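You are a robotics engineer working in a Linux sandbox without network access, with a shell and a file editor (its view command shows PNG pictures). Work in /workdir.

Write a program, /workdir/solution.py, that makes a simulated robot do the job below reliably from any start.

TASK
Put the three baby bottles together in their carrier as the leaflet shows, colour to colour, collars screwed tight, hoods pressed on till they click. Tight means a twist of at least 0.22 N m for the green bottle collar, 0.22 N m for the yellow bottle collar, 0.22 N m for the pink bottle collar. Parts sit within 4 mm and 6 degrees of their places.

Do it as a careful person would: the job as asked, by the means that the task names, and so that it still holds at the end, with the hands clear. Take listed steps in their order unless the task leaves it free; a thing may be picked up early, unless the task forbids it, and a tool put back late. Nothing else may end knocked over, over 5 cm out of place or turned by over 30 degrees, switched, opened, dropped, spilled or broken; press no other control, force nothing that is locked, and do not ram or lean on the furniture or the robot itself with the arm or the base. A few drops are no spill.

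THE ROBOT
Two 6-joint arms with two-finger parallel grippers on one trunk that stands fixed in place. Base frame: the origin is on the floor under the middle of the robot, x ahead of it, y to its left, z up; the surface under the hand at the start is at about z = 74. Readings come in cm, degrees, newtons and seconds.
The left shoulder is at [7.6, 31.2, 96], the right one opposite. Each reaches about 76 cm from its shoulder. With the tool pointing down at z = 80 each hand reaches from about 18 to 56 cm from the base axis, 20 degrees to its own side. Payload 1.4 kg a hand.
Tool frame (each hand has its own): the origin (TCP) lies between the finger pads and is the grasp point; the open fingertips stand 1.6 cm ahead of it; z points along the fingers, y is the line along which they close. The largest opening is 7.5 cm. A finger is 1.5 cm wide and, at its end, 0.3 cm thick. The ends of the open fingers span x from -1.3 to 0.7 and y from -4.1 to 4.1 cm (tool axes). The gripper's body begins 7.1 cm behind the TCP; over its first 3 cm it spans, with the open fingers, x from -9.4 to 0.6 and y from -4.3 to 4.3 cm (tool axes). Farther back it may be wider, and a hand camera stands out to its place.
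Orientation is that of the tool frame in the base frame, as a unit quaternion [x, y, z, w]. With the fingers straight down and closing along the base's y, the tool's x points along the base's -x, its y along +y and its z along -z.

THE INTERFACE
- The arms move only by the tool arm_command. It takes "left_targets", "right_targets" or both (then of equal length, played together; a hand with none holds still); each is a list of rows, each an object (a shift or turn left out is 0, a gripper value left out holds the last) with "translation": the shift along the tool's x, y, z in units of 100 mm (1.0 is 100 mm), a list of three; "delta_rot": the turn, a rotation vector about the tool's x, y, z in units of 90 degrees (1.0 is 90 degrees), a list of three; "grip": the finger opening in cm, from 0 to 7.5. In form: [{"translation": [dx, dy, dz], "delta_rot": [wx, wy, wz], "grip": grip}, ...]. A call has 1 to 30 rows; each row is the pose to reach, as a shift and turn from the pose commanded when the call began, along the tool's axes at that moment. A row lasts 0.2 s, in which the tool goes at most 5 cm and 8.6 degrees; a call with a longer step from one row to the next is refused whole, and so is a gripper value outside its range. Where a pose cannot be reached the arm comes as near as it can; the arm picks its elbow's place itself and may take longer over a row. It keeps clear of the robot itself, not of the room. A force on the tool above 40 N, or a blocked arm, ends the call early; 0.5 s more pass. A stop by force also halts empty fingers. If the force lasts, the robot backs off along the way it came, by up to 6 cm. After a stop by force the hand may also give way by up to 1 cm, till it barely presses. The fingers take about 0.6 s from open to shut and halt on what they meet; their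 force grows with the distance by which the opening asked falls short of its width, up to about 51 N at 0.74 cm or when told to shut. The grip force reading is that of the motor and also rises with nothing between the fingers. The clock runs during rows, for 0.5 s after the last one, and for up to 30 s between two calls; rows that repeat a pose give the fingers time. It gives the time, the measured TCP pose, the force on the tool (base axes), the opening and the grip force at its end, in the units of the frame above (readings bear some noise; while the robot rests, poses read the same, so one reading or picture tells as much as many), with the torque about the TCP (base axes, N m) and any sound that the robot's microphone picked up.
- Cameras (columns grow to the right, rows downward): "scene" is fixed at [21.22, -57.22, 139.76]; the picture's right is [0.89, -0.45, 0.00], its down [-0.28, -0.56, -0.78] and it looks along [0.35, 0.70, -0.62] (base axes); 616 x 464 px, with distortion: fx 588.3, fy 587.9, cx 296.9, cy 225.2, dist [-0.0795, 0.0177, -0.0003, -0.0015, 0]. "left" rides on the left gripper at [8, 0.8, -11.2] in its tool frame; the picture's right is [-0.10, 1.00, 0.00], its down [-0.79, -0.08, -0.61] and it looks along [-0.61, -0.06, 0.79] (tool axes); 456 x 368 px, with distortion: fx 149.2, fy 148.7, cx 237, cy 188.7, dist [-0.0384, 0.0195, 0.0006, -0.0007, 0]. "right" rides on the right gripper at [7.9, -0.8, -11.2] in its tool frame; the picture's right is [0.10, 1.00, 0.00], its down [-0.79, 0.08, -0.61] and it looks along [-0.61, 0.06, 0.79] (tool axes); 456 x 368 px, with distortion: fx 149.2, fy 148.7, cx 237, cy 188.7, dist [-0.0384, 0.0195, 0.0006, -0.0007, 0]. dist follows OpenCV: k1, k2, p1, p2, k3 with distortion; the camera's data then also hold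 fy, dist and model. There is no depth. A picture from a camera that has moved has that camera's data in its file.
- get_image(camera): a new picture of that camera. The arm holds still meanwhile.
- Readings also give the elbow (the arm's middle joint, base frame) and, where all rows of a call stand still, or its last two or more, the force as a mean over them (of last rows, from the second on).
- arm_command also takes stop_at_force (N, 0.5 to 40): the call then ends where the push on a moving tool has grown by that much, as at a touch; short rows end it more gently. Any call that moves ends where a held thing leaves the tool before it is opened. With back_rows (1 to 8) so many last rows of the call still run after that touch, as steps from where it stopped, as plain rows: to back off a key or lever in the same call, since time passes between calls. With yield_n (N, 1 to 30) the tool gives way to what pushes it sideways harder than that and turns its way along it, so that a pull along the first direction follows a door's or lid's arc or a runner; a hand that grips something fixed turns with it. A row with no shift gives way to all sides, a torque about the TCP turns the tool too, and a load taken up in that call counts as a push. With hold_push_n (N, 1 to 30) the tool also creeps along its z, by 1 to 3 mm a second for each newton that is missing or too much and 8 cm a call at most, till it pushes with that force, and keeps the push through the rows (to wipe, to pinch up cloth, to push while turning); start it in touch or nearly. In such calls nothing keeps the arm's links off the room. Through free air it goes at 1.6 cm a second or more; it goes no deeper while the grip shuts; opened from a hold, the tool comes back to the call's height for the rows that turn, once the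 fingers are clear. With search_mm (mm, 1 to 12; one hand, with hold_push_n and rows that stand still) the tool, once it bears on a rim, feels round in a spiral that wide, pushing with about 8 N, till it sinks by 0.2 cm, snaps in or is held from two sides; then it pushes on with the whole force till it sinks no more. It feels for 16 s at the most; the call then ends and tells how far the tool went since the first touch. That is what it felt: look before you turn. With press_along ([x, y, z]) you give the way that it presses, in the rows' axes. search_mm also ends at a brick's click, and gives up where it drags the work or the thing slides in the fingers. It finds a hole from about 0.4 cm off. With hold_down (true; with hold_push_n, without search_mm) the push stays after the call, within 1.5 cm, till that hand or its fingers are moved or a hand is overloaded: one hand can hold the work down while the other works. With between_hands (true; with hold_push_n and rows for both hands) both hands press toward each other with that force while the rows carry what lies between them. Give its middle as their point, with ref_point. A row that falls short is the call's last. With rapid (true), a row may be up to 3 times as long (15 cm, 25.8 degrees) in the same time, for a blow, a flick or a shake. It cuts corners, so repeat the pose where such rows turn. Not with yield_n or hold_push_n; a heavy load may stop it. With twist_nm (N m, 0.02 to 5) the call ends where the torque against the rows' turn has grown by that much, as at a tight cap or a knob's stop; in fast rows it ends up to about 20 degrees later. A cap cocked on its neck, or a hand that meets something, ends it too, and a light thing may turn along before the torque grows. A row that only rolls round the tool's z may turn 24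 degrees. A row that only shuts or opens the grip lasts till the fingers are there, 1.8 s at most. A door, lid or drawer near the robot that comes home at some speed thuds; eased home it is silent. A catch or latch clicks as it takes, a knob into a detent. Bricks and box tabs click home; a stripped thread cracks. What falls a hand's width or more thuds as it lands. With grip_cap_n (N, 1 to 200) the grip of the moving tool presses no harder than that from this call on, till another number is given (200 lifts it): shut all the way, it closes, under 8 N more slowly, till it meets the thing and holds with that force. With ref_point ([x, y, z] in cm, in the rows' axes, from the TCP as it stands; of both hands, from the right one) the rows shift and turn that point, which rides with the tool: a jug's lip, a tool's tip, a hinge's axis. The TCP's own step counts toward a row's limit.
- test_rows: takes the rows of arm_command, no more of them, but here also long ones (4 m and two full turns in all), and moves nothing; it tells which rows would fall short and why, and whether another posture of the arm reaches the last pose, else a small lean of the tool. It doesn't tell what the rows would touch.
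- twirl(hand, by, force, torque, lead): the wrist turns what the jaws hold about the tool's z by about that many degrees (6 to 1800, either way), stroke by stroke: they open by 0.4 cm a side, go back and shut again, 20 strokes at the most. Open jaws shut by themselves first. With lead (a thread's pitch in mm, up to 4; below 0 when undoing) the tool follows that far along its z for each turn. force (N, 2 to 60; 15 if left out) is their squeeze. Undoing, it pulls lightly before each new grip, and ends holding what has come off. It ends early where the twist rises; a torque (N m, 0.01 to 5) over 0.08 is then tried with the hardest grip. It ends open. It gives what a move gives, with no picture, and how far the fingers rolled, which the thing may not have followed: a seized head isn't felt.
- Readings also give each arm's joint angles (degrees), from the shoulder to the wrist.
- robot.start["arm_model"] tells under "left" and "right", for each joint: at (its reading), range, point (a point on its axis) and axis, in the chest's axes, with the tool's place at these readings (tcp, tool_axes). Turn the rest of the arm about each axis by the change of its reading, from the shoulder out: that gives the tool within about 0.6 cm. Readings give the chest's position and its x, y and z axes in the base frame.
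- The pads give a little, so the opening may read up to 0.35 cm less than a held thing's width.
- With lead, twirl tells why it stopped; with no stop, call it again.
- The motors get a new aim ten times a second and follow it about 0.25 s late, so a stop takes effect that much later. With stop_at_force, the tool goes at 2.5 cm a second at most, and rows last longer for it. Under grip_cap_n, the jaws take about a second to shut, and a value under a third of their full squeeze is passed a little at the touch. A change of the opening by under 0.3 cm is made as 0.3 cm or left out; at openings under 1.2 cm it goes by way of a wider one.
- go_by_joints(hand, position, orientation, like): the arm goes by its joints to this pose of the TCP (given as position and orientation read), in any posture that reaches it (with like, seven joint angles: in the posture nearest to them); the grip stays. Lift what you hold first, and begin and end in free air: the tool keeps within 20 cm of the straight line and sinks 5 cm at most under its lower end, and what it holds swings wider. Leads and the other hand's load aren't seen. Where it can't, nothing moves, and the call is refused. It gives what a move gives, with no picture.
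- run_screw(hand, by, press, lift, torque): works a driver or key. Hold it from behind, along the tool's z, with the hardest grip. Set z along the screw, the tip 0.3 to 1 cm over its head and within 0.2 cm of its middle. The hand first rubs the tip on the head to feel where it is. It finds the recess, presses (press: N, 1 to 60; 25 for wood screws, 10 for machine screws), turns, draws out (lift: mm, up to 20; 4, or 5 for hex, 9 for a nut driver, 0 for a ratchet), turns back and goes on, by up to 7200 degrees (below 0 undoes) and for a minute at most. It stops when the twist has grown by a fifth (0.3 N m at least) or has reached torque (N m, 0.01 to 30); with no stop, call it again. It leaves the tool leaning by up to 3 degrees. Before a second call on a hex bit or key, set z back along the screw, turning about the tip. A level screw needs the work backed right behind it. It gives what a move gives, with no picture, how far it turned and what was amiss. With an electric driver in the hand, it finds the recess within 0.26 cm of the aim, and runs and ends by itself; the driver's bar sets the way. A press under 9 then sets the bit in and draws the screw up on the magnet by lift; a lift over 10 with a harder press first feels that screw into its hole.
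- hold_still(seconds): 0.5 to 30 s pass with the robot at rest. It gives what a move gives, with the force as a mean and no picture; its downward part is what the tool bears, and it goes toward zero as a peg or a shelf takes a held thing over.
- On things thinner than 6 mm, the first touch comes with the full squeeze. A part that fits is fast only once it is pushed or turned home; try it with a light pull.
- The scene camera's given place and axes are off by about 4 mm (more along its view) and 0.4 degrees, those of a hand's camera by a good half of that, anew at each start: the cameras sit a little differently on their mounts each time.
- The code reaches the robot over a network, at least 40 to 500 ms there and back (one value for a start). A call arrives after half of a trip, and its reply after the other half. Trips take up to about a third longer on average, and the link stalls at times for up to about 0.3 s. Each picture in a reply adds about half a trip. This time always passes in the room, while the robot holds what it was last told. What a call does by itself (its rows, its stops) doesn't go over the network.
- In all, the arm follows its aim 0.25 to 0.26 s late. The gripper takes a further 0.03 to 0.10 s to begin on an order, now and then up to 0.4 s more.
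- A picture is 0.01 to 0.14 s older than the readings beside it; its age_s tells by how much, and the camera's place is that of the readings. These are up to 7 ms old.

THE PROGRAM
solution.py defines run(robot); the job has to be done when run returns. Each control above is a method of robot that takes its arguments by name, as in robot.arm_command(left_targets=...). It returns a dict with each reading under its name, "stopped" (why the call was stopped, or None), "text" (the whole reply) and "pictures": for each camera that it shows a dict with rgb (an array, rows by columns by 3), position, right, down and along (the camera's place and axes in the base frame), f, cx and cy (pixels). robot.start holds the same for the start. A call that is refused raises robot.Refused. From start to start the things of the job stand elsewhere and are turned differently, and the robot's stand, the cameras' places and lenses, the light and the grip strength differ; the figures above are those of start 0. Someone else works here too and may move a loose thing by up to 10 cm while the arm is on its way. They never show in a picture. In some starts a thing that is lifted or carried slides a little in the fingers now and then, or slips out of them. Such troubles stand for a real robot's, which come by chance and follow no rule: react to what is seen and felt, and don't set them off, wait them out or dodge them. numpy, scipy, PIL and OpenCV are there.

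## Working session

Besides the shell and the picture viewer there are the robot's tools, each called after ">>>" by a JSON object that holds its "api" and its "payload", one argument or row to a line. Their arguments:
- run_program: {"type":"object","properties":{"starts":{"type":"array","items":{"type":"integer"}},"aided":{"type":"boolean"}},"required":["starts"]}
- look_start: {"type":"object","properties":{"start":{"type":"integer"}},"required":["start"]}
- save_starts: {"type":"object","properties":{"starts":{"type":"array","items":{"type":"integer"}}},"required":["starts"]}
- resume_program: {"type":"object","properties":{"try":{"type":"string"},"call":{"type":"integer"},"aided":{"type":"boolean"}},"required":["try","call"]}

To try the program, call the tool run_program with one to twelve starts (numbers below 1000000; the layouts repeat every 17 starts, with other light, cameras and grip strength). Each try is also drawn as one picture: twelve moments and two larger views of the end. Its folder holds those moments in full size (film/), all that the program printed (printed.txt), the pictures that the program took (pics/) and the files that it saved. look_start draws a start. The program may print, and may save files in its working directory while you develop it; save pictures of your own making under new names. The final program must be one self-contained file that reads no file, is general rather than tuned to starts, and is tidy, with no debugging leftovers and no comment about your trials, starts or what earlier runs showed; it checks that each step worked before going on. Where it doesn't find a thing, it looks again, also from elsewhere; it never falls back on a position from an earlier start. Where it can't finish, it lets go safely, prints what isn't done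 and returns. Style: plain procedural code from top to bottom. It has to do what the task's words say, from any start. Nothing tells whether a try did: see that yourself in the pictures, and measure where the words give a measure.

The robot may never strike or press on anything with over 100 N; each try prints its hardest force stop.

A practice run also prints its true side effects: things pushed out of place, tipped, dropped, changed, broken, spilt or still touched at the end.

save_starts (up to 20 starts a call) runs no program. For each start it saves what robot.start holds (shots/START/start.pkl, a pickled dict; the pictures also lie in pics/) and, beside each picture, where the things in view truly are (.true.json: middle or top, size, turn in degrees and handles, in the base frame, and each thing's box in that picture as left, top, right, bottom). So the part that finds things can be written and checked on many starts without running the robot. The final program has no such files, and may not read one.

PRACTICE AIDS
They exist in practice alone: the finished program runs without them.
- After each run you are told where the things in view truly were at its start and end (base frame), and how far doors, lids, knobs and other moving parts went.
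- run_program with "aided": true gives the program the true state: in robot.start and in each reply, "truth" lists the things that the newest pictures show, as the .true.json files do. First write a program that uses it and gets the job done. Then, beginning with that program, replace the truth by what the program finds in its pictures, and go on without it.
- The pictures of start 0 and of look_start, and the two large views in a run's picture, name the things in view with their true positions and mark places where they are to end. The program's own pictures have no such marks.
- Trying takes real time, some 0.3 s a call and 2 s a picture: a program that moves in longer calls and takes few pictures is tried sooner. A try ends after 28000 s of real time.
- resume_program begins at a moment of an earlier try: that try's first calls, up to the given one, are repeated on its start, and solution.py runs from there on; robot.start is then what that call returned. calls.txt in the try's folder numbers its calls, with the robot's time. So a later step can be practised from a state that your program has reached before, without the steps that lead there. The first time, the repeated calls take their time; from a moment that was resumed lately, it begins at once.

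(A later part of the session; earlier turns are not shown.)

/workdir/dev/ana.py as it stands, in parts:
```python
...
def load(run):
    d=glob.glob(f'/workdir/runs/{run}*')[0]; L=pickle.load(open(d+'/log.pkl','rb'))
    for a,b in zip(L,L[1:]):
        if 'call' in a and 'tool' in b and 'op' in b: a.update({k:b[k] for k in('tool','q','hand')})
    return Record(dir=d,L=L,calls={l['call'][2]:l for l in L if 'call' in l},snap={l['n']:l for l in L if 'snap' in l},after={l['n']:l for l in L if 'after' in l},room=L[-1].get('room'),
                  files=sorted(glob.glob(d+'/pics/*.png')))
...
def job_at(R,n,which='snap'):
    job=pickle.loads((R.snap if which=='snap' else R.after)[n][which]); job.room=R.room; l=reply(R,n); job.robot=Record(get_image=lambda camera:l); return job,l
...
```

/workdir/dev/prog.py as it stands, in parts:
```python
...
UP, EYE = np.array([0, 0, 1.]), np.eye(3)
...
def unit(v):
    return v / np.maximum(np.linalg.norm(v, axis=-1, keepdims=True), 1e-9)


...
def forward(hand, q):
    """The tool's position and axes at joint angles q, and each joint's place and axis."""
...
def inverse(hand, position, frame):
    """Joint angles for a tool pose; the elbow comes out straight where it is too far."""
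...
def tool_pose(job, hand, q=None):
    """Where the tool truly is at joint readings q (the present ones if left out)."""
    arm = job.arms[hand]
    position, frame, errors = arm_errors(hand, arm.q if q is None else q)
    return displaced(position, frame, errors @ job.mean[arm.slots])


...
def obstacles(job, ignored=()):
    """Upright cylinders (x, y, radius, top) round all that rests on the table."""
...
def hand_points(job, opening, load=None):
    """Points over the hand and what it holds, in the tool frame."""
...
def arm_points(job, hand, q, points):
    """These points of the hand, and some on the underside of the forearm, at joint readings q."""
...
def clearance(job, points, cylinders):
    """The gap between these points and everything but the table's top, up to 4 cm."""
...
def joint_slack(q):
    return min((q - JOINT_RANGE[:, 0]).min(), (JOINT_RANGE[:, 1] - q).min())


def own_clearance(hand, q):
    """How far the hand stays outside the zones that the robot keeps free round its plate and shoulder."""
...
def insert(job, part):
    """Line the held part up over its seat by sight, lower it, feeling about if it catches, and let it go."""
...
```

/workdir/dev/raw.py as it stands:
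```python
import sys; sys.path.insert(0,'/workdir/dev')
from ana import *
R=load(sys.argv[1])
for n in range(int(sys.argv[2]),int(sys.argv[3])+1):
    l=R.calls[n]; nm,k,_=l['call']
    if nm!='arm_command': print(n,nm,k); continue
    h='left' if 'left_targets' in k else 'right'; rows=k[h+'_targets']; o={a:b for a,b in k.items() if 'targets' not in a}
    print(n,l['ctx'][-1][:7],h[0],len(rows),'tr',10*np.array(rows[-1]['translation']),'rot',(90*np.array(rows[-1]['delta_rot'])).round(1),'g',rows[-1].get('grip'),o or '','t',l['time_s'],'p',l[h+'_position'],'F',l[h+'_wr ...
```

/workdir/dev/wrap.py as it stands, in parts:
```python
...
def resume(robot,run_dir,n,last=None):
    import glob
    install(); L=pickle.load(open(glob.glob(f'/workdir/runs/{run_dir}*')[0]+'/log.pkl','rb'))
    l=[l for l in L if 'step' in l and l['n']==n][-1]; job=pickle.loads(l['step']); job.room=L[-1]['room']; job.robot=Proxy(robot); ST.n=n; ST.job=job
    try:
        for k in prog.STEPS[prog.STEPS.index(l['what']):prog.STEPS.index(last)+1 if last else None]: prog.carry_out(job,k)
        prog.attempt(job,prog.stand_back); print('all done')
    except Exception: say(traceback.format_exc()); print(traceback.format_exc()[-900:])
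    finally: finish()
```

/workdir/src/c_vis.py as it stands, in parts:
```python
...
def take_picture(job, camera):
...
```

```bash
cd /workdir; for s in 0 13; do echo == $s; grep -B7 -A22 "left the tool" runs/036_start$s/trace.txt | grep -v "look left $\|look right $" | cut -c1-220; done | head -120
```

```text
== 0
259   look left teat 70/0.87 tilt 0.6/0 e[-0.13  0.97  0.06] | bottle 22/0.64 tilt 0.1/0 e[-0.1   0.98 -0.01] | REL [-0.03 -0.01  0.08] | off [ 0.06 -0.01  0.1 ]
260   look scene teat 44/0.75 tilt 0.5/0 e[-0.08  0.97 -0.  ] | bottle 20/0.89 tilt 0.1/0 e[-0.09  0.99 -0.02] | REL [ 0.02 -0.02  0.01] | off [ 0.1  -0.02  0.04] stray cy:39/0.0
260 STEP teat
260 FIT white teat -> pink try 1 t 508.8 cpu 58
260  plan right lean 45 yaw 30 way [0. 0. 1.] cost 3.2 at [ 70.31 -10.26  74.  ] detour []
264   look right teat 78/1.00 tilt 0.0/0 e[ 0.12  1.12 -0.03]
267   look right teat 92/0.51 tilt 0.0/0 e[ 0.12  1.13 -0.03]
270 TEXT ["right joints allow a turn about the tool's z of: [130.0, -100.0]", 'stopped in row 2 (right hand): the held thing left the tool; the commanded pose is now the measured one']
270 TROUBLE the right arm was stopped: stopped in row 2 (right hand): the held thing left the tool; the commanded pose is now the measured one
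270 STEP teat
270  back_out right
273 FIT white teat -> pink try 2 t 543.0 cpu 59
273  plan right lean 45 yaw 30 way [0. 0. 1.] cost 3.2 at [ 70.32 -10.27  74.  ] detour []
275   look right teat 78/0.93 tilt 0.0/0 e[ 0.03  0.94 -0.03]
278   look right teat 90/0.52 tilt 0.0/0 e[ 0.03  0.95 -0.02]
284   look right teat* 70/0.37 tilt 0.1/0 e[-0.13  1.01  0.31]
285   look scene teat* 24/0.84 tilt 0.4/0 e[-0.2   0.94  0.24] stray hy:29/0.2
285  picked 1.74
285  insert
288   look right teat* 73/0.08 tilt 0.4/0 e[-0.13  1.    0.03] | bottle 32/1.00 tilt 0.2/0 e[-0.01  1.   -0.01] | REL [-0.12  0.    0.04] | off [0.18 0.3  3.67] stray tw:73/0.1
290   look scene teat* 31/0.68 tilt 0.6/0 e[-0.19  0.91 -0.04] | bottle 38/0.96 tilt 0.2/0 e[-0.01  0.97 -0.01] | REL [-0.19 -0.06 -0.03] | off [0.19 0.16 3.5 ]
292   look right teat* 77/0.08 tilt 0.7/1 e[-0.12  1.   -0.11] | bottle 36/0.97 tilt 0.3/0 e[-0.01  0.98 -0.01] | REL [-0.11  0.02 -0.1 ] | off [-0.02 -0.07  1.62] stray tw:77/0.1
297   lower reached 0.37 F [-1.1  0.   6.1]
302   look right teat 76/0.67 tilt 0.5/0 e[-0.1   0.98 -0.03] | bottle 32/1.00 tilt 0.3/0 e[-0.05  0.97 -0.01] | REL [-0.05  0.01 -0.02] | off [ 0.14 -0.1   0.01]
303   look scene teat 54/0.68 tilt 0.7/0 e[ 0.01  1.02 -0.08] | bottle 38/0.97 tilt 0.3/0 e[-0.01  0.96 -0.01] | REL [ 0.03  0.06 -0.07] | off [ 0.18 -0.06 -0.04]
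303 STEP teat
303 STEP collar
303 FIT green collar -> green try 1 t 594.1 cpu 63
303  plan left lean 30 yaw 300 way [0. 0. 1.] cost 2.0 at [59.4   8.89 74.01] detour []
307   look left collar 68/0.92 tilt 0.1/0 e[0.01 1.1  0.01]
310   look left collar 78/0.37 tilt 0.1/0 e[0.   1.1  0.01] stray cg:78/0.4
--
707   look left hood 76/1.00 tilt 0.1/0 e[ 0.15  0.97 -0.04]
710   look left hood 76/0.98 tilt 0.1/0 e[ 0.15  0.97 -0.04]
715   look left hood* 44/0.86 tilt 0.5/0 e[ 0.09  0.96 -0.02]
716   look scene hood* 0/0.00 tilt 0.5/0 e[ 0.08  0.96 -0.02]
716  picked 4.37
716  insert
717 HEARD thud
717 TEXT ["left joints allow a turn about the tool's z of: [110.0, -130.0]", 'heard: thud', 'stopped in row 9 (left hand): the held thing left the tool; the commanded pose is now the measured one']
717 TROUBLE the left arm was stopped: stopped in row 9 (left hand): the held thing left the tool; the commanded pose is now the measured one
717 STEP hood
717  back_out left
718  SLIP hood [29.06 -2.86 93.25]
718  DOUBT yellow hood
721   look scene 
738   sought yellow hood [29.22 -3.08 74.  ] centre [29.22 -3.08 76.  ] true (array([29.1, -4. , 76. ]), 0)
738 SURVEY [('hy', 0.87)]
738 FIT yellow hood -> yellow try 2 t 1487.4 cpu 129
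738  plan left lean 10 yaw 300 way [0. 0. 1.] cost 0.4 at [29.22 -3.08 74.  ] detour []
742   look left hood 78/1.00 tilt 0.0/0 e[0.13 0.91 0.  ]
745   look left hood 76/0.94 tilt 0.0/0 e[0.13 0.92 0.  ]
750   look left hood* 40/0.80 tilt 1.8/0 e[ 0.13  0.86 -0.03]
751   look scene hood* 0/0.00 tilt 1.8/0 e[ 0.13  0.96 -0.03]
751  picked 4.37
== 13
20   look right  stray by:18/0.3
20 SURVEY [('rg', 0.63), ('ry', 0.52), ('rp', 0.74), ('bg', 0.67), ('by', 0.8), ('bp', 0.78), ('vb', 0.92), ('vb', 0.89), ('vb', 0.82), ('tw', 0.86), ('tw', 0.74), ('tw', 0.6), ('cg', 0.55), ('cy', 0.74), ('cp', 0.64), (
20 STEP bottle
20 FIT pink bottle -> pink try 1 t 34.4 cpu 15
20  plan left lean 15 yaw 0 way [0. 0. 1.] cost 0.3 at [57.17 35.89 73.98] detour []
23   look left bottle 74/0.93 tilt 0.0/0 e[ 0.73 -0.13 -0.02]
26   look left bottle 86/0.95 tilt 0.0/0 e[ 0.71 -0.14 -0.02]
30 TEXT ["left joints allow a turn about the tool's z of: [110.0, -130.0]", 'stopped in row 4 (left hand): the held thing left the tool; the commanded pose is now the measured one']
30 TROUBLE the left arm was stopped: stopped in row 4 (left hand): the held thing left the tool; the commanded pose is now the measured one
30 STEP bottle
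30  back_out left
31 FIT pink bottle -> pink try 2 t 68.0 cpu 17
31  insert
34   look left bottle* 50/0.98 tilt 3.8/1 e[ 0.8  -0.34 -0.72] | ring 31/0.87 tilt 0.0/0 e[ 0.82 -0.38  0.03] | REL [-0.02  0.04 -0.76] | off [-1.06  0.76  5.36]
36   look scene bottle* 64/0.89 tilt 1.1/2 e[ 0.73 -0.4  -0.14] | ring 66/0.86 tilt 0.0/0 e[ 0.81 -0.38  0.03] | REL [-0.08 -0.02 -0.17] | off [-0.11  0.17  6.83]
38   look left bottle* 53/1.00 tilt 0.8/2 e[ 0.86 -0.32 -0.42] | ring 56/0.88 tilt 0.0/0 e[ 0.8  -0.36  0.03] | REL [ 0.06  0.05 -0.45] | off [0.24 0.1  4.35]
46   lower reached -0.14 F [-0.4 -0.2  1.4]
51   look left bottle 21/1.00 tilt 1.1/0 e[ 0.75 -0.32 -0.22] | ring 32/0.75 tilt 0.0/0 e[ 0.79 -0.33  0.03] | REL [-0.04  0.01 -0.25] | off [ 0.02 -0.11 -0.24]
52   look scene bottle 25/0.90 tilt 1.4/0 e[ 0.75 -0.34 -0.17] | ring 24/0.96 tilt 0.0/0 e[ 0.77 -0.33  0.03] | REL [-0.02 -0.   -0.2 ] | off [ 0.04 -0.17 -0.2 ]
52 STEP bottle
52 FIT yellow bottle -> yellow try 1 t 99.8 cpu 19
52  plan left lean 30 yaw 30 way [0. 0. 1.] cost 1.2 at [56.8  57.77 74.  ] detour []
54   look left bottle 78/0.96 tilt 0.1/0 e[0.71 0.01 0.  ]
57   look left bottle 100/0.98 tilt 0.1/0 e[0.7  0.01 0.  ]
62   look left bottle* 102/0.94 tilt 1.3/2 e[ 0.53 -0.04  0.12]
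63   look scene bottle* 0/0.00 tilt 1.3/2 e[ 0.53 -0.04  0.12]
63  picked 3.74
63  insert
65   look left bottle* 69/0.96 tilt 0.5/1 e[ 0.67 -0.24 -0.09] | ring 57/0.79 tilt 0.1/0 e[ 0.78 -0.31  0.02] | REL [-0.11  0.07 -0.11] | off [-0.46  0.27  5.89]
67   look scene bottle* 62/0.92 tilt 1.0/1 e[ 0.66 -0.42  0.08] | ring 63/0.76 tilt 0.1/0 e[ 0.78 -0.3   0.02] | REL [-0.12 -0.12  0.06] | off [0.08 0.05 6.46]
69   look left bottle* 63/0.98 tilt 0.7/1 e[ 0.72 -0.25 -0.03] | ring 63/0.81 tilt 0.1/0 e[ 0.76 -0.31  0.02] | REL [-0.04  0.06 -0.05] | off [0.02 0.13 4.25]
```

```bash
cd /workdir; awk '$1>=121 && $1<=151' runs/036_start1/trace.txt | cut -c1-260; python3 dev/raw.py 036_start1 128 150 | cut -c1-200; cat dev/vv.py dev/vf.py
```

```text
121   look scene bottle 14/1.00 tilt 1.1/0 e[ 0.17  0.43 -0.2 ] | ring 23/0.91 tilt 0.1/0 e[ 0.23  0.44 -0.01] | REL [-0.06 -0.01 -0.19] | off [-0.01 -0.02 -0.19] stray vb:10/0.0
121 STEP bottle
121 STEP vent
121 FIT blue vent -> pink try 1 t 209.3 cpu 34
121  plan left lean 25 yaw 0 way [0. 0. 1.] cost 0.7 at [33.29 30.25 74.82] detour []
123   look left vent 42/0.91 tilt 0.0/0 e[-0.02  0.46  0.02]
126   look left vent 50/0.94 tilt 0.0/0 e[-0.03  0.47  0.02]
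131   look left vent* 24/1.00 tilt 1.7/5 e[0.28 0.42 0.01]
132   look scene vent* 0/0.00 tilt 1.7/5 e[0.18 0.43 0.02]
132  picked 3.44
132  insert
135   look left vent* 40/0.93 tilt 1.4/3 e[ 0.33  0.42 -0.01] | bottle 18/0.89 tilt 0.1/0 e[0.27 0.48 0.02] | REL [ 0.06 -0.06 -0.03] | off [-0.11  0.12 10.87]
136   look scene vent* 0/0.00 tilt 1.4/3 e[ 0.32  0.42 -0.  ] | bottle 14/1.00 tilt 0.1/0 e[0.27 0.48 0.02] | REL [ 0.06 -0.06 -0.03] | off [-0.12  0.12 10.87]
138   look left vent* 40/0.31 tilt 6.0/47 e[ 3.16 -2.74 -1.52] | bottle 22/0.73 tilt 0.1/8 e[ 0.58  0.3  -0.27] | REL [ 2.58 -3.04 -1.25] | off [ 3.64 -4.33  5.38] stray vb:40/0.3
145   lower reached 1.21 F [-1.3  0.9  3.6]
150   look left vent 30/0.63 tilt 5.6/73 e[ 4.07 -2.62 -3.68] | bottle 26/0.78 tilt 0.1/0 e[0.23 0.47 0.03] | REL [ 3.84 -3.09 -3.71] | off [ 1.02 -1.09  0.71]
151   look scene vent 0/0.00 tilt 5.5/73 e[ 4.07 -2.61 -3.68] | bottle 12/0.86 tilt 0.1/0 e[0.23 0.48 0.03] | REL [ 3.84 -3.09 -3.71] | off [ 1.02 -1.1   0.71]
151 TROUBLE the blue vent does not sit right
151 STEP vent
151  back_out left
128 get_image {'camera': 'left'}
129 settle l 6 tr [-0.17 -0.18  0.05] rot [ 0.3 -1.8 -0.3] g None  t 235.0 p [46.78, 8.04, 97.68] F [7.4, -4.6, 2.0] op 3.43 15.0 
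130 settle l 5 tr [-0.21 -0.02 -0.15] rot [ 0.1 -0.6 -0.2] g None  t 236.6 p [46.9, 7.95, 97.82] F [-0.3, -1.4, -2.9] op 3.43 14.9 
131 get_image {'camera': 'scene'}
132 insert l 19 tr [ 2.5  -0.31  6.67] rot [-0.2 -0.7 -0.2] g None {'stop_at_force': 20} t 241.4 p [46.92, 7.78, 90.74] F [8.1, -4.8, 1.0] op 3.43 15.1 
133 get_image {'camera': 'left'}
134 lower l 7 tr [ 0.48 -0.04  1.08] rot [-0.  -0.3 -0.1] g None  t 243.8 p [46.84, 7.76, 89.63] F [7.6, -2.9, -0.1] op 3.43 14.8 
135 lower l 6 tr [0.3  0.02 0.79] rot [-0.   0.1 -0.1] g None  t 245.7 p [46.93, 7.76, 89.09] F [-1.1, 0.2, 1.2] op 3.43 14.7 
136 insert l 1 tr [-0.06 -0.   -0.12] rot [-0.  -0.1 -0. ] g None  t 246.5 p [46.96, 7.75, 89.11] F [-6.3, 3.3, -0.6] op 3.43 15.0 
137 let_go l 2 tr [0. 0. 0.] rot [0. 0. 0.] g 5.050000000000001  t 247.8 p [46.97, 7.81, 89.1] F [2.7, -2.8, 1.5] op 5.0 0.0 
138 let_go l 5 tr [-0.4   0.1  -0.92] rot [-0. -0.  0.] g None  t 249.4 p [47.21, 7.64, 89.9] F [0.1, -0.5, -4.2] op 5.0 0.1 
139 let_go l 9 tr [-1.24  0.14 -3.41] rot [-0.   0.4  0. ] g None  t 251.8 p [47.04, 7.83, 93.55] F [0.4, 0.1, -2.9] op 5.0 0.1 
140 get_image {'camera': 'left'}
141 get_image {'camera': 'scene'}
142 travel l 17 tr [23.06 30.21 -5.3 ] rot [-17.9  10.4 -57. ] g 5.45  t 258.6 p [44.16, 45.71, 90.78] F [6.8, 1.7, 0.0] op 5.42 0.0 
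143 get_image {'camera': 'left'}
144 pick l 10 tr [0.59 0.23 2.56] rot [-0.5 -0.2  0.4] g None {'stop_at_force': 20} t 261.5 p [43.79, 45.99, 88.32] F [-1.5, -0.6, 2.9] op 5.42 0.1 
145 pick l 11 tr [ 0.67 -0.14  3.17] rot [-0.2 -0.2  0.3] g None {'stop_at_force': 20} t 264.4 p [43.88, 46.04, 85.09] F [-3.4, -0.9, 2.2] op 5.42 0.1 
146 get_image {'camera': 'left'}
147 settle l 6 tr [0.16 0.   0.52] rot [-0.1 -0.2  0.1] g None  t 266.5 p [43.83, 46.1, 84.6] F [0.4, -0.5, 2.2] op 5.42 0.1 
148 pick l 2 tr [0. 0. 0.] rot [0. 0. 0.] g 0.0 {'grip_cap_n': 12} t 268.7 p [43.91, 46.08, 84.41] F [-0.2, 0.3, 1.8] op 3.46 7.6 
149 pick l 5 tr [-0.27  0.   -0.81] rot [-0.1 -0.2  0.1] g None  t 270.4 p [44.0, 46.09, 84.97] F [-0.1, -0.4, -3.1] op 3.46 7.7 
150 pick l 11 tr [-1.24  0.25 -5.12] rot [-0.  -0.1 -0.1] g None  t 273.2 p [44.04, 46.14, 90.21] F [0.4, 0.9, -2.9] op 3.46 7.6 
import sys; sys.path.insert(0,'/workdir/dev')
from ana import *
# RUN:n ... crops round the tool, with outline dots and the held part's colour map
half=int(sys.argv[1]); dz=float(sys.argv[2]); ims=[]; Rs={}
for a in sys.argv[3:]:
    run,n=a.split(':'); n=int(n); R=Rs.setdefault(run,None) or load(run); Rs[run]=R
    job,l=job_at(R,n,'after'); pic=take_picture(job,l['call'][1]['camera']); S=sightings(job,pic)
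    h=job.working or 'left'; p,F=tool_pose(job,h); c=p+F@PAD+[0,0,dz]
    im=crop(pic,S,c,half,400/2/half); cv2.putText(im,a[4:],(5,20),0,.6,(255,255,255),2); ims.append(im)
vis0.sheet(ims,3,'view/a.png')
import sys; sys.path.insert(0,'/workdir/dev')
from ana import *
ims=[]; Rs={}
for a in sys.argv[1:]:
    run,n=a.split(':'); n=int(n); R=Rs.get(run) or load(run); Rs[run]=R
    job,l=job_at(R,n,'after'); pic=take_picture(job,l['call'][1]['camera']); S=sightings(job,pic); s=2.8
    im=cv2.resize(pic.image[:230].astype(np.uint8),None,fx=s,fy=s,interpolation=cv2.INTER_CUBIC)
    for x in S:
        for p,c,o in zip(project(pic,x.points),x.clarity,x.offset):
            q=(p+.5)*s-.5; cv2.circle(im,(int(round(q[0])),int(round(q[1]))),1,(255,255,255) if c>.5 and abs(o)<.5 else (0,0,255) if c<=.5 else (255,0,0) if o>0 else (0,255,255),-1)
        print(n,x.piece.kind,x.piece.colour,len(x.offset),'clar %.2f off %.2f'%(x.clarity.mean(),np.average(x.offset,weights=x.clarity+1e-6)),'scale %.1f'%x.scale.mean())
    print('shift',job.mean[pic.slots]); ims.append(im)
vis0.sheet(ims,1,'view/a.png')
```

```bash
cd /workdir; sed -i "s|d=glob.glob(f'/workdir/runs/{run}\*')\[0\]|d=sorted(glob.glob(f'/workdir/runs/{run}*'))[0]|" dev/ana.py; sed -i "s|glob.glob(f'/workdir/runs/{run_dir}\*')\[0\]|sorted(glob.glob(f'/workdir/runs/{run_dir}*'))[0]|" dev/wrap.py;  python3 dev/raw.py 036_start1 126 146 | cut -c1-200; python3 dev/vv.py 70 -4 036_start1:126 036_start1:131 036_start1:135 036_start1:138 036_start1:198 036_start1:202
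```

```text
126 get_image {'camera': 'left'}
127 settle l 6 tr [0.28 0.07 0.51] rot [0.2 0.  0.2] g None  t 222.6 p [32.67, 29.84, 84.63] F [-1.0, -0.6, 2.1] op 5.49 0.0 
128 pick l 2 tr [0. 0. 0.] rot [0. 0. 0.] g 0.0 {'grip_cap_n': 12} t 224.9 p [32.6, 29.74, 84.53] F [-0.2, 0.3, 3.7] op 3.44 14.3 
129 pick l 5 tr [-0.34 -0.11 -0.83] rot [ 0.1 -0.1 -0.1] g None  t 226.5 p [32.8, 29.72, 85.41] F [0.6, -0.3, -3.6] op 3.44 14.3 
130 pick l 11 tr [-2.15 -0.12 -4.66] rot [-0.   0.3 -0. ] g None  t 229.2 p [32.74, 29.73, 90.56] F [0.2, 1.3, -2.9] op 3.44 14.0 
131 get_image {'camera': 'left'}
132 get_image {'camera': 'scene'}
133 travel l 5 tr [-1.35 -0.09 -2.67] rot [ 0.  -0.2  0. ] g None  t 231.4 p [32.81, 29.7, 93.54] F [0.8, -0.2, -2.7] op 3.44 13.9 
134 travel l 17 tr [-10.85 -34.52   1.31] rot [20.4 -1.  40.5] g None  t 235.3 p [43.09, -4.9, 98.39] F [-0.8, 0.5, 0.7] op 3.44 13.7 
135 get_image {'camera': 'left'}
136 get_image {'camera': 'scene'}
137 insert l 19 tr [3.44 0.14 6.58] rot [ 0.  -1.7 -0.2] g None {'stop_at_force': 20} t 240.1 p [45.29, -7.51, 92.69] F [6.4, -9.1, 5.2] op 3.44 14.6 
138 get_image {'camera': 'left'}
139 settle l 12 tr [ 3.53  0.18 -0.44] rot [-1.4  2.3 -0.7] g None  t 243.6 p [40.74, -2.6, 89.27] F [-2.3, 1.6, -1.8] op 3.33 9.9 
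140 settle l 8 tr [-1.58 -0.02  0.07] rot [ 0.2 -3.1  0.3] g None  t 245.7 p [41.48, -3.19, 89.82] F [-4.0, 3.4, -1.2] op 3.33 10.1 
141 settle l 6 tr [-0.88 -0.07  0.11] rot [ 0.1 -1.9  0.1] g None  t 247.5 p [42.11, -3.82, 90.33] F [-3.1, 2.3, -0.5] op 3.33 9.6 
142 settle l 5 tr [-0.27 -0.06  0.11] rot [ 0.1 -0.5  0. ] g None  t 249.0 p [42.35, -4.01, 90.47] F [-2.3, 2.4, 0.7] op 3.33 10.2 
143 settle l 5 tr [-0.07 -0.08  0.09] rot [ 0.2 -0.2 -0. ] g None  t 250.6 p [42.37, -4.14, 90.41] F [-3.8, 3.8, 0.7] op 3.33 9.9 
144 lower l 7 tr [ 0.57 -0.03  0.93] rot [ 0.2 -0.1 -0. ] g None  t 252.6 p [42.45, -4.25, 89.48] F [-1.0, 0.9, 2.7] op 3.33 9.4 
145 lower l 6 tr [ 0.51 -0.02  0.73] rot [0.  0.1 0.1] g None  t 254.3 p [42.36, -4.24, 88.64] F [-1.3, 0.9, 3.6] op 3.33 9.1 
146 insert l 1 tr [-0.02 -0.   -0.04] rot [ 0. -0. -0.] g None  t 255.0 p [42.38, -4.24, 88.64] F [-2.1, 1.4, 3.5] op 3.33 9.4 
```

View /workdir/view/a.png

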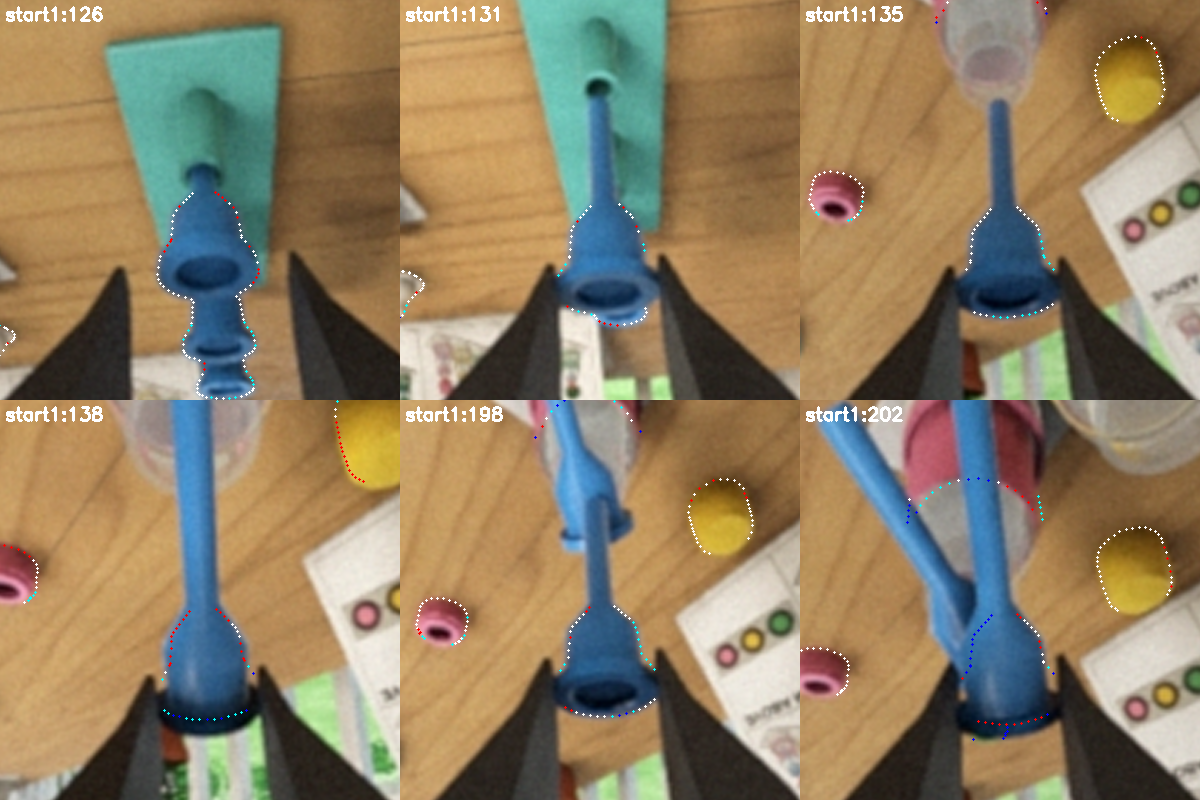

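```bash
cd /workdir; python3 dev/raw.py 036_start0 266 273 | cut -c1-200; grep -B3 -A0 "not to be seen" runs/036_start4/trace.txt | cut -c1-240; grep -A6 "sought" runs/036_start4/trace.txt | grep "sought\|SURVEY" | cut -c1-200;  grep -B9 -A40 "does not sit right" runs/036_start4/trace.txt | cut -c1-240 | grep -v "STEP\|   F"
```

```text
266 pick r 10 tr [2.05 0.09 1.69] rot [-0.1  0.3  0.1] g None {'stop_at_force': 20} t 529.9 p [70.38, -10.78, 78.32] F [-13.3, -3.6, 1.5] op 4.2 0.1 
267 get_image {'camera': 'right'}
268 settle r 6 tr [0.52 0.25 0.23] rot [-0.1  0.2 -0.1] g None  t 532.4 p [69.77, -10.75, 77.1] F [11.3, 3.5, -2.2] op 4.2 0.1 
269 settle r 5 tr [-0.41 -0.06 -0.12] rot [ 0.1 -0.5 -0.1] g None  t 534.2 p [70.01, -10.7, 77.52] F [10.0, 2.8, -2.0] op 4.2 0.1 
270 pick r 2 tr [0. 0. 0.] rot [0. 0. 0.] g 0.0 {'grip_cap_n': 3} t 537.0 p [70.22, -10.65, 77.78] F [-7.8, -1.7, -1.2] op 1.93 3.4 stopped in row 2 (right hand): the held thing left the tool; the com
271 back_ou r 2 tr [0. 0. 0.] rot [0. 0. 0.] g 3.5300000000000002  t 538.5 p [70.33, -10.63, 77.97] F [4.9, 1.1, 0.2] op 3.53 0.0 
272 back_ou r 5 tr [-0.96 -0.07 -0.71] rot [ 0.1 -0.3  0. ] g None  t 540.2 p [70.32, -10.61, 78.68] F [7.7, 1.4, -2.2] op 3.53 0.0 
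273 back_ou r 10 tr [-3.13 -0.13 -2.77] rot [ 0.1 -0.2  0. ] g None  t 543.0 p [70.29, -10.65, 82.7] F [1.8, 0.9, -3.2] op 3.53 0.1 
320  stroke left lean 5 yaw 15 span 120 cost 3.1
325  DOUBT yellow bottle
325   look left bottle 82/0.97 tilt 0.2/0 e[-0.8  -0.52 -0.  ] stray by:20/0.4
325 TROUBLE the pink bottle is not to be seen where it was
--
347  stroke left lean 5 yaw 15 span 120 cost 3.1
351  DOUBT yellow bottle
351   look left bottle 84/0.94 tilt 0.0/0 e[-0.8  -0.51  0.03] stray by:20/0.4
351 TROUBLE the pink bottle is not to be seen where it was
--
373  stroke left lean 5 yaw 15 span 120 cost 3.1
377  DOUBT yellow bottle
377   look left bottle 80/0.95 tilt 0.0/0 e[-0.79 -0.51  0.01] stray by:20/0.4
377 TROUBLE the pink bottle is not to be seen where it was
347   sought green bottle [37.48 18.86 74.7 ] centre [37.48 18.86 80.3 ] true (array([38.3, 19.4, 80.3]), 0)
347   sought yellow bottle [37.5  10.76 74.69] centre [37.5  10.77 80.29] true (array([38.4, 11.2, 80.3]), 0)
347   sought pink bottle [37.7   2.68 74.72] centre [37.7   2.69 80.32] true (array([38.5,  3.2, 80.3]), 0)
347 SURVEY [('bg', 0.51), ('by', 0.42), ('bp', 0.78)]
373   sought green bottle [37.48 18.88 74.7 ] centre [37.49 18.88 80.3 ] true (array([38.3, 19.4, 80.3]), 0)
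373   sought yellow bottle [37.5  10.77 74.69] centre [37.5  10.77 80.29] true (array([38.4, 11.2, 80.3]), 0)
373   sought pink bottle [37.71  2.7  74.71] centre [37.71  2.7  80.31] true (array([38.5,  3.2, 80.3]), 0)
373 SURVEY [('bg', 0.59), ('by', 0.5), ('bp', 0.79)]
399   sought green bottle [37.49 18.86 74.7 ] centre [37.49 18.86 80.3 ] true (array([38.3, 19.4, 80.3]), 0)
399   sought yellow bottle [37.52 10.76 74.69] centre [37.52 10.77 80.29] true (array([38.4, 11.2, 80.3]), 0)
399   sought pink bottle [37.72  2.68 74.73] centre [37.72  2.68 80.33] true (array([38.5,  3.2, 80.3]), 0)
399 SURVEY [('bg', 0.5), ('by', 0.42), ('bp', 0.74)]
759   look scene hood* 0/0.00 tilt 0.2/0 e[-0.83 -0.58 -0.01]
759  picked 4.31
759  insert
763   look left hood* 27/0.81 tilt 0.2/1 e[-0.7  -0.39 -0.04] | bottle 33/0.96 tilt 0.3/0 e[-0.8  -0.48  0.03] | REL [ 0.1   0.09 -0.07] | off [-0.09  0.56  5.33]
765   look scene hood* 0/0.00 tilt 0.5/1 e[-0.68 -0.35 -0.07] | bottle 12/0.83 tilt 0.3/0 e[-0.79 -0.49  0.03] | REL [ 0.11  0.14 -0.09] | off [-0.07 -0.    5.61]
767   look left hood* 21/0.74 tilt 0.4/0 e[-0.74 -0.39 -0.08] | bottle 35/0.79 tilt 0.3/0 e[-0.78 -0.48  0.03] | REL [ 0.03  0.1  -0.11] | off [-0.05 -0.24  2.39]
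772   lower reached -0.15 F [-0.3 -0.1  5.9]
777   look left hood 51/0.87 tilt 5.5/0 e[-0.75 -0.44 -0.  ] | bottle 20/1.00 tilt 0.3/0 e[-0.75 -0.33  0.03] | REL [ 0.   -0.11 -0.03] | off [ 0.15  0.01 -0.02]
778   look scene hood 0/0.00 tilt 5.5/0 e[-0.74 -0.47 -0.01] | bottle 11/0.91 tilt 0.3/0 e[-0.75 -0.37  0.03] | REL [ 0.   -0.1  -0.03] | off [ 0.15  0.02 -0.02]
778 TROUBLE the yellow hood does not sit right
778  back_out left
781 FIT yellow hood -> yellow try 2 t 1388.7 cpu 143
781  plan left lean 10 yaw 285 way [0. 0. 1.] cost 0.8 at [37.68 11.08 87.  ] detour []
783   look left hood 48/0.92 tilt 4.8/0 e[-0.75 -0.41  0.05]
783  picked 6.42
783 PRESS yellow
785   look left bottle 56/0.98 tilt 0.2/0 e[-0.75 -0.39  0.03]
790   lower reached -0.28 F [-0.9  0.2 14.1]
794 HEARD snap
797 FIT green hood -> green try 1 t 1420.9 cpu 149
797  plan left lean -15 yaw 0 way [0. 0. 1.] cost 3.9 at [19.2  -5.91 74.  ] detour []
797 TROUBLE the left hand has no clear way
797  back_out left
798 FIT green hood -> green try 2 t 1426.0 cpu 153
798  plan left lean -15 yaw 0 way [0. 0. 1.] cost 3.9 at [19.2  -5.91 74.  ] detour []
798 TROUBLE the left hand has no clear way
798  back_out left
799 FIT green hood -> green try 3 t 1431.0 cpu 157
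799  plan left lean -15 yaw 0 way [0. 0. 1.] cost 3.9 at [19.2  -5.91 74.  ] detour []
799 TROUBLE the left hand has no clear way
799  back_out left
800 FIT green hood -> green try 4 t 1435.9 cpu 161
800  plan left lean -15 yaw 0 way [0. 0. 1.] cost 3.9 at [19.2  -5.91 74.  ] detour []
800 TROUBLE the left hand has no clear way
800  back_out left
801 FIT green hood -> green try 5 t 1440.7 cpu 164
```

```bash
cd /workdir; awk '$1>=801' runs/036_start4/trace.txt | cut -c1-200 | grep -v "STEP\|   F" | head -40; python3 dev/raw.py 036_start4 800 814 | cut -c1-200; awk '$1>=690 && $1<=760' runs/036_start4/trace.txt | grep "plan\|picked" | cut -c1-200
```

```text
801 FIT green hood -> green try 5 t 1440.7 cpu 164
801  plan left lean -15 yaw 0 way [0. 0. 1.] cost 3.9 at [19.2  -5.91 74.  ] detour []
801 TROUBLE the left hand has no clear way
801  back_out left
802 FIT green hood -> green try 6 t 1445.4 cpu 168
802  plan left lean -15 yaw 0 way [0. 0. 1.] cost 3.9 at [19.2  -5.91 74.  ] detour []
802 TROUBLE the left hand has no clear way
802  back_out left
803 FIT green hood -> green try 7 t 1450.2 cpu 172
803  plan left lean -15 yaw 0 way [0. 0. 1.] cost 3.9 at [19.2  -5.91 74.  ] detour []
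806   look left hood 0/0.00 tilt 0.1/0 e[-0.8  -0.52  0.  ]
806  DOUBT green hood
806 TROUBLE the green hood does not show
806  back_out left
807 TROUBLE the left hand has no clear way
807  back_out left
808 TROUBLE the left hand has no clear way
808  back_out left
809 TROUBLE the left hand has no clear way
809  back_out left
810 TROUBLE the left hand has no clear way
810  back_out left
811 TROUBLE the left hand has no clear way
811  back_out left
812 TROUBLE the left hand has no clear way
812  back_out left
813 TROUBLE the left hand has no clear way
813  back_out left
814 TROUBLE the left hand has no clear way
814 END cpu 176
800 back_ou l 2 tr [0. 0. 0.] rot [0. 0. 0.] g 1.6  t 1435.9 p [37.39, 11.54, 95.53] F [2.9, -0.9, 0.5] op 1.59 0.0 
801 back_ou l 2 tr [0. 0. 0.] rot [0. 0. 0.] g 1.6  t 1440.7 p [37.38, 11.54, 95.53] F [1.7, -0.3, -0.5] op 1.59 0.1 
802 back_ou l 2 tr [0. 0. 0.] rot [0. 0. 0.] g 1.6  t 1445.4 p [37.38, 11.54, 95.53] F [2.1, -1.0, 0.9] op 1.59 0.2 
803 back_ou l 2 tr [0. 0. 0.] rot [0. 0. 0.] g 1.6  t 1450.2 p [37.37, 11.54, 95.54] F [1.1, -0.3, 0.0] op 1.59 0.0 
804 travel l 8 tr [ 9.16  0.49 -5.14] rot [-0.   0.1 -0.1] g 6.45  t 1456.1 p [28.96, 16.45, 98.56] F [3.4, -2.8, 1.3] op 6.47 0.1 
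805 travel l 14 tr [  1.64 -24.74  16.22] rot [  2.9  26.2 -29.8] g 6.45  t 1459.5 p [19.33, -6.29, 82.57] F [-0.7, 1.0, 0.8] op 6.47 0.0 
806 get_image {'camera': 'left'}
807 back_ou l 2 tr [0. 0. 0.] rot [0. 0. 0.] g 6.45  t 1460.7 p [19.33, -6.29, 82.57] F [0.3, 1.8, 1.2] op 6.47 0.1 
808 back_ou l 2 tr [0. 0. 0.] rot [0. 0. 0.] g 6.45  t 1461.7 p [19.33, -6.3, 82.57] F [-0.1, 1.7, -0.4] op 6.47 0.1 
809 back_ou l 2 tr [0. 0. 0.] rot [0. 0. 0.] g 6.45  t 1462.7 p [19.33, -6.3, 82.57] F [0.2, 1.7, 1.0] op 6.47 0.1 
810 back_ou l 2 tr [0. 0. 0.] rot [0. 0. 0.] g 6.45  t 1463.8 p [19.33, -6.3, 82.57] F [-1.1, 1.7, 0.6] op 6.47 0.0 
811 back_ou l 2 tr [0. 0. 0.] rot [0. 0. 0.] g 6.45  t 1464.8 p [19.33, -6.3, 82.56] F [-0.6, 1.3, 0.2] op 6.47 0.0 
812 back_ou l 2 tr [0. 0. 0.] rot [0. 0. 0.] g 6.45  t 1465.8 p [19.33, -6.3, 82.56] F [-1.1, 1.3, 0.9] op 6.47 0.0 
813 back_ou l 2 tr [0. 0. 0.] rot [0. 0. 0.] g 6.45  t 1466.8 p [19.33, -6.3, 82.56] F [-0.4, 0.9, 1.4] op 6.47 0.1 
814 back_ou l 2 tr [0. 0. 0.] rot [0. 0. 0.] g 6.45  t 1467.9 p [19.32, -6.3, 82.56] F [-0.6, 1.8, 1.6] op 6.47 0.1 
701  plan right lean -20 yaw 345 way [ 0.33 -0.09  0.94] cost 4.5 at [ 18.67 -16.24  74.  ] detour []
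714  picked 4.24
746  plan left lean 10 yaw 300 way [0. 0. 1.] cost 0.5 at [29.02 -9.22 73.99] detour []
759  picked 4.31
```

```bash
cd /workdir; python3 dev/vf.py 036_start4:806; cat > /tmp/a.py <<'E'
import sys; sys.path.insert(0,'/workdir/dev')
from ana import *
R=load('036_start4'); job,l=job_at(R,806,'after'); pic=take_picture(job,'left')
d=np.clip(pic.depth,0,40)/40*255
im=np.hstack([pic.image.astype(np.uint8),np.dstack([d]*3).astype(np.uint8)]); cv2.imwrite('/workdir/view/a.png',cv2.resize(im[...,::-1],None,fx=1.4,fy=1.4))
q=job.arms['left'].q; print(q,joint_slack(q),own_clearance('left',q),tool_pose(job,'left')[0])
pts=hand_points(job,6.5); p,F=forward('left',q)[:2]
for up in (0,3,6,10,14):
  for out in (0,5,10):
    o=unit((p-[6,30,0])*[1,1,0]); qq=inverse('left',p+up*UP+out*o,F); print(up,out,round(joint_slack(qq),1),round(own_clearance('left',qq),1),round(clearance(job,arm_points(job,'left',qq,pts),obstacles(job)),1),end=' | ')
  print()
E
python3 /tmp/a.py
```

```text
806 bottle green 20 clar 1.00 off -0.31 scale 12.4
806 bottle yellow 27 clar 0.91 off -0.03 scale 9.6
806 collar yellow 30 clar 1.00 off -0.75 scale 13.1
shift [-0.12  0.02  0.12 -0.04 -0.04  0.08 -0.1 ]
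[58.48 41.12 88.33 55.48 76.31 59.27] 32.51772968024517 1.430000000000001 [19.74 -5.56 81.92]
0 0 32.5 1.4 2.1 | 0 5 23.9 1.5 2.1 | 0 10 7.9 2.4 3.8 | 
3 0 27.0 -1.5 3.7 | 3 5 18.5 0.3 4.0 | 3 10 -1.0 2.0 4.0 | 
6 0 21.3 1.4 4.0 | 6 5 12.7 1.4 4.0 | 6 10 -14.2 2.2 4.0 | 
10 0 13.1 5.4 4.0 | 10 5 3.8 5.4 4.0 | 10 10 -14.2 4.9 4.0 | 
14 0 4.2 9.4 4.0 | 14 5 -7.6 9.4 4.0 | 14 10 -17.4 8.0 4.0 | 
```

View /workdir/view/a.png

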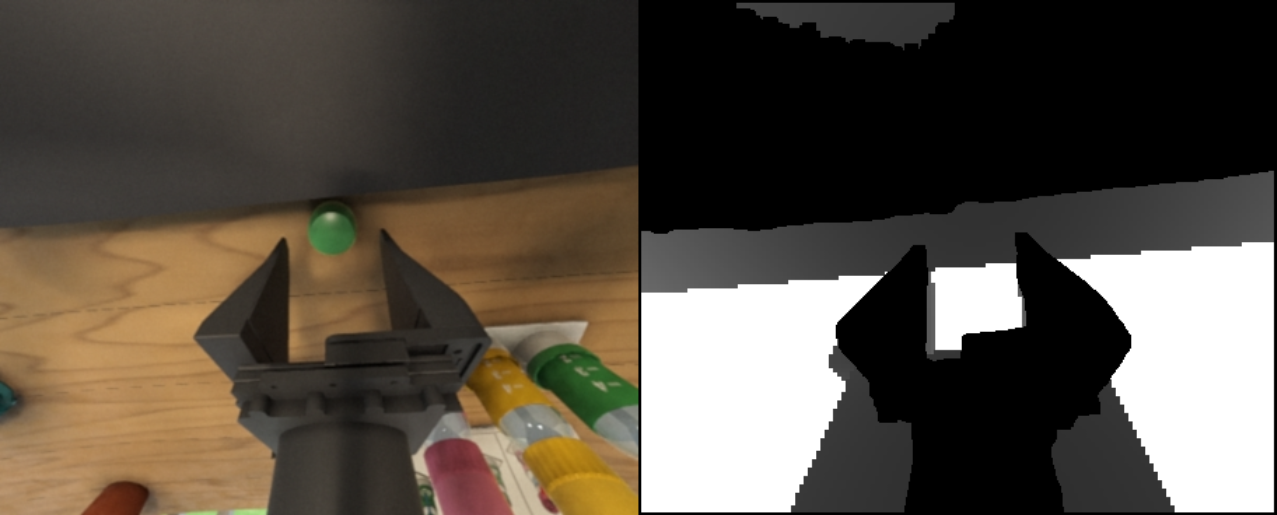

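```bash
cd /workdir; cat > dev/fits.py <<'E'
import sys,re,glob,collections,numpy as np
D=collections.defaultdict(list)
for pat in sys.argv[1:]:
  for f in sorted(glob.glob(f'/workdir/runs/{pat}/trace.txt')):
    for line in open(f):
        m=re.match(r'(\d+)\s+look (\w+) (.*)',line)
        if not m: continue
        for k,h,n,fit,e in re.findall(r'(\w+)(\*?) (\d+)/([\d.]+) tilt [\d.]+/\d+ e\[([^\]]*)\]',m[3]):
            D[k+h,'scene' if m[2]=='scene' else 'hand'].append((int(n),float(fit),f.split('/')[-2]+':'+m[1]))
for k,v in sorted(D.items()):
    s=[x for x in v if x[0]>=10]; low=sorted(s,key=lambda x:x[1])[:4]
    print(k,len(v),'unshown',len(v)-len(s),'median %.2f'%np.median([x[1] for x in s] or [0]),' '.join(f'{x[2]}={x[1]}' for x in low if x[1]<.6))
E
python3 dev/fits.py 036_start0 036_start4 036_start13; python3 dev/vv.py 40 -1 036_start0:310 036_start0:267 036_start0:284 036_start0:288 036_start0:292 036_start4:777
```

```text
('bottle', 'hand') 208 unshown 3 median 0.91 036_start13:555=0.55 036_start0:247=0.59 036_start4:500=0.59
('bottle', 'scene') 79 unshown 8 median 0.87 
('bottle*', 'hand') 26 unshown 0 median 0.95 
('bottle*', 'scene') 17 unshown 1 median 0.90 
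('collar', 'hand') 29 unshown 0 median 0.95 036_start0:310=0.37 036_start0:341=0.47 036_start13:545=0.53
('collar', 'scene') 9 unshown 3 median 0.97 
('collar*', 'hand') 29 unshown 0 median 0.90 036_start13:448=0.59
('collar*', 'scene') 18 unshown 7 median 1.00 036_start0:454=0.0
('hood', 'hand') 28 unshown 2 median 0.97 
('hood', 'scene') 8 unshown 1 median 1.00 
('hood*', 'hand') 25 unshown 0 median 0.90 
('hood*', 'scene') 17 unshown 9 median 1.00 
('ring', 'hand') 27 unshown 0 median 0.90 036_start13:80=0.56
('ring', 'scene') 18 unshown 0 median 0.86 036_start0:117=0.07 036_start0:100=0.09 036_start4:67=0.13 036_start0:83=0.24
('teat', 'hand') 32 unshown 0 median 0.85 036_start0:267=0.51 036_start0:278=0.52
('teat', 'scene') 9 unshown 1 median 0.78 036_start4:255=0.19 036_start4:289=0.51
('teat*', 'hand') 29 unshown 0 median 0.40 036_start0:243=0.08 036_start0:288=0.08 036_start0:292=0.08 036_start13:239=0.18
('teat*', 'scene') 19 unshown 9 median 0.82 036_start0:248=0.24 036_start0:244=0.5
('vent', 'hand') 27 unshown 0 median 1.00 
('vent', 'scene') 9 unshown 2 median 1.00 
('vent*', 'hand') 27 unshown 0 median 1.00 
('vent*', 'scene') 18 unshown 7 median 1.00 
```

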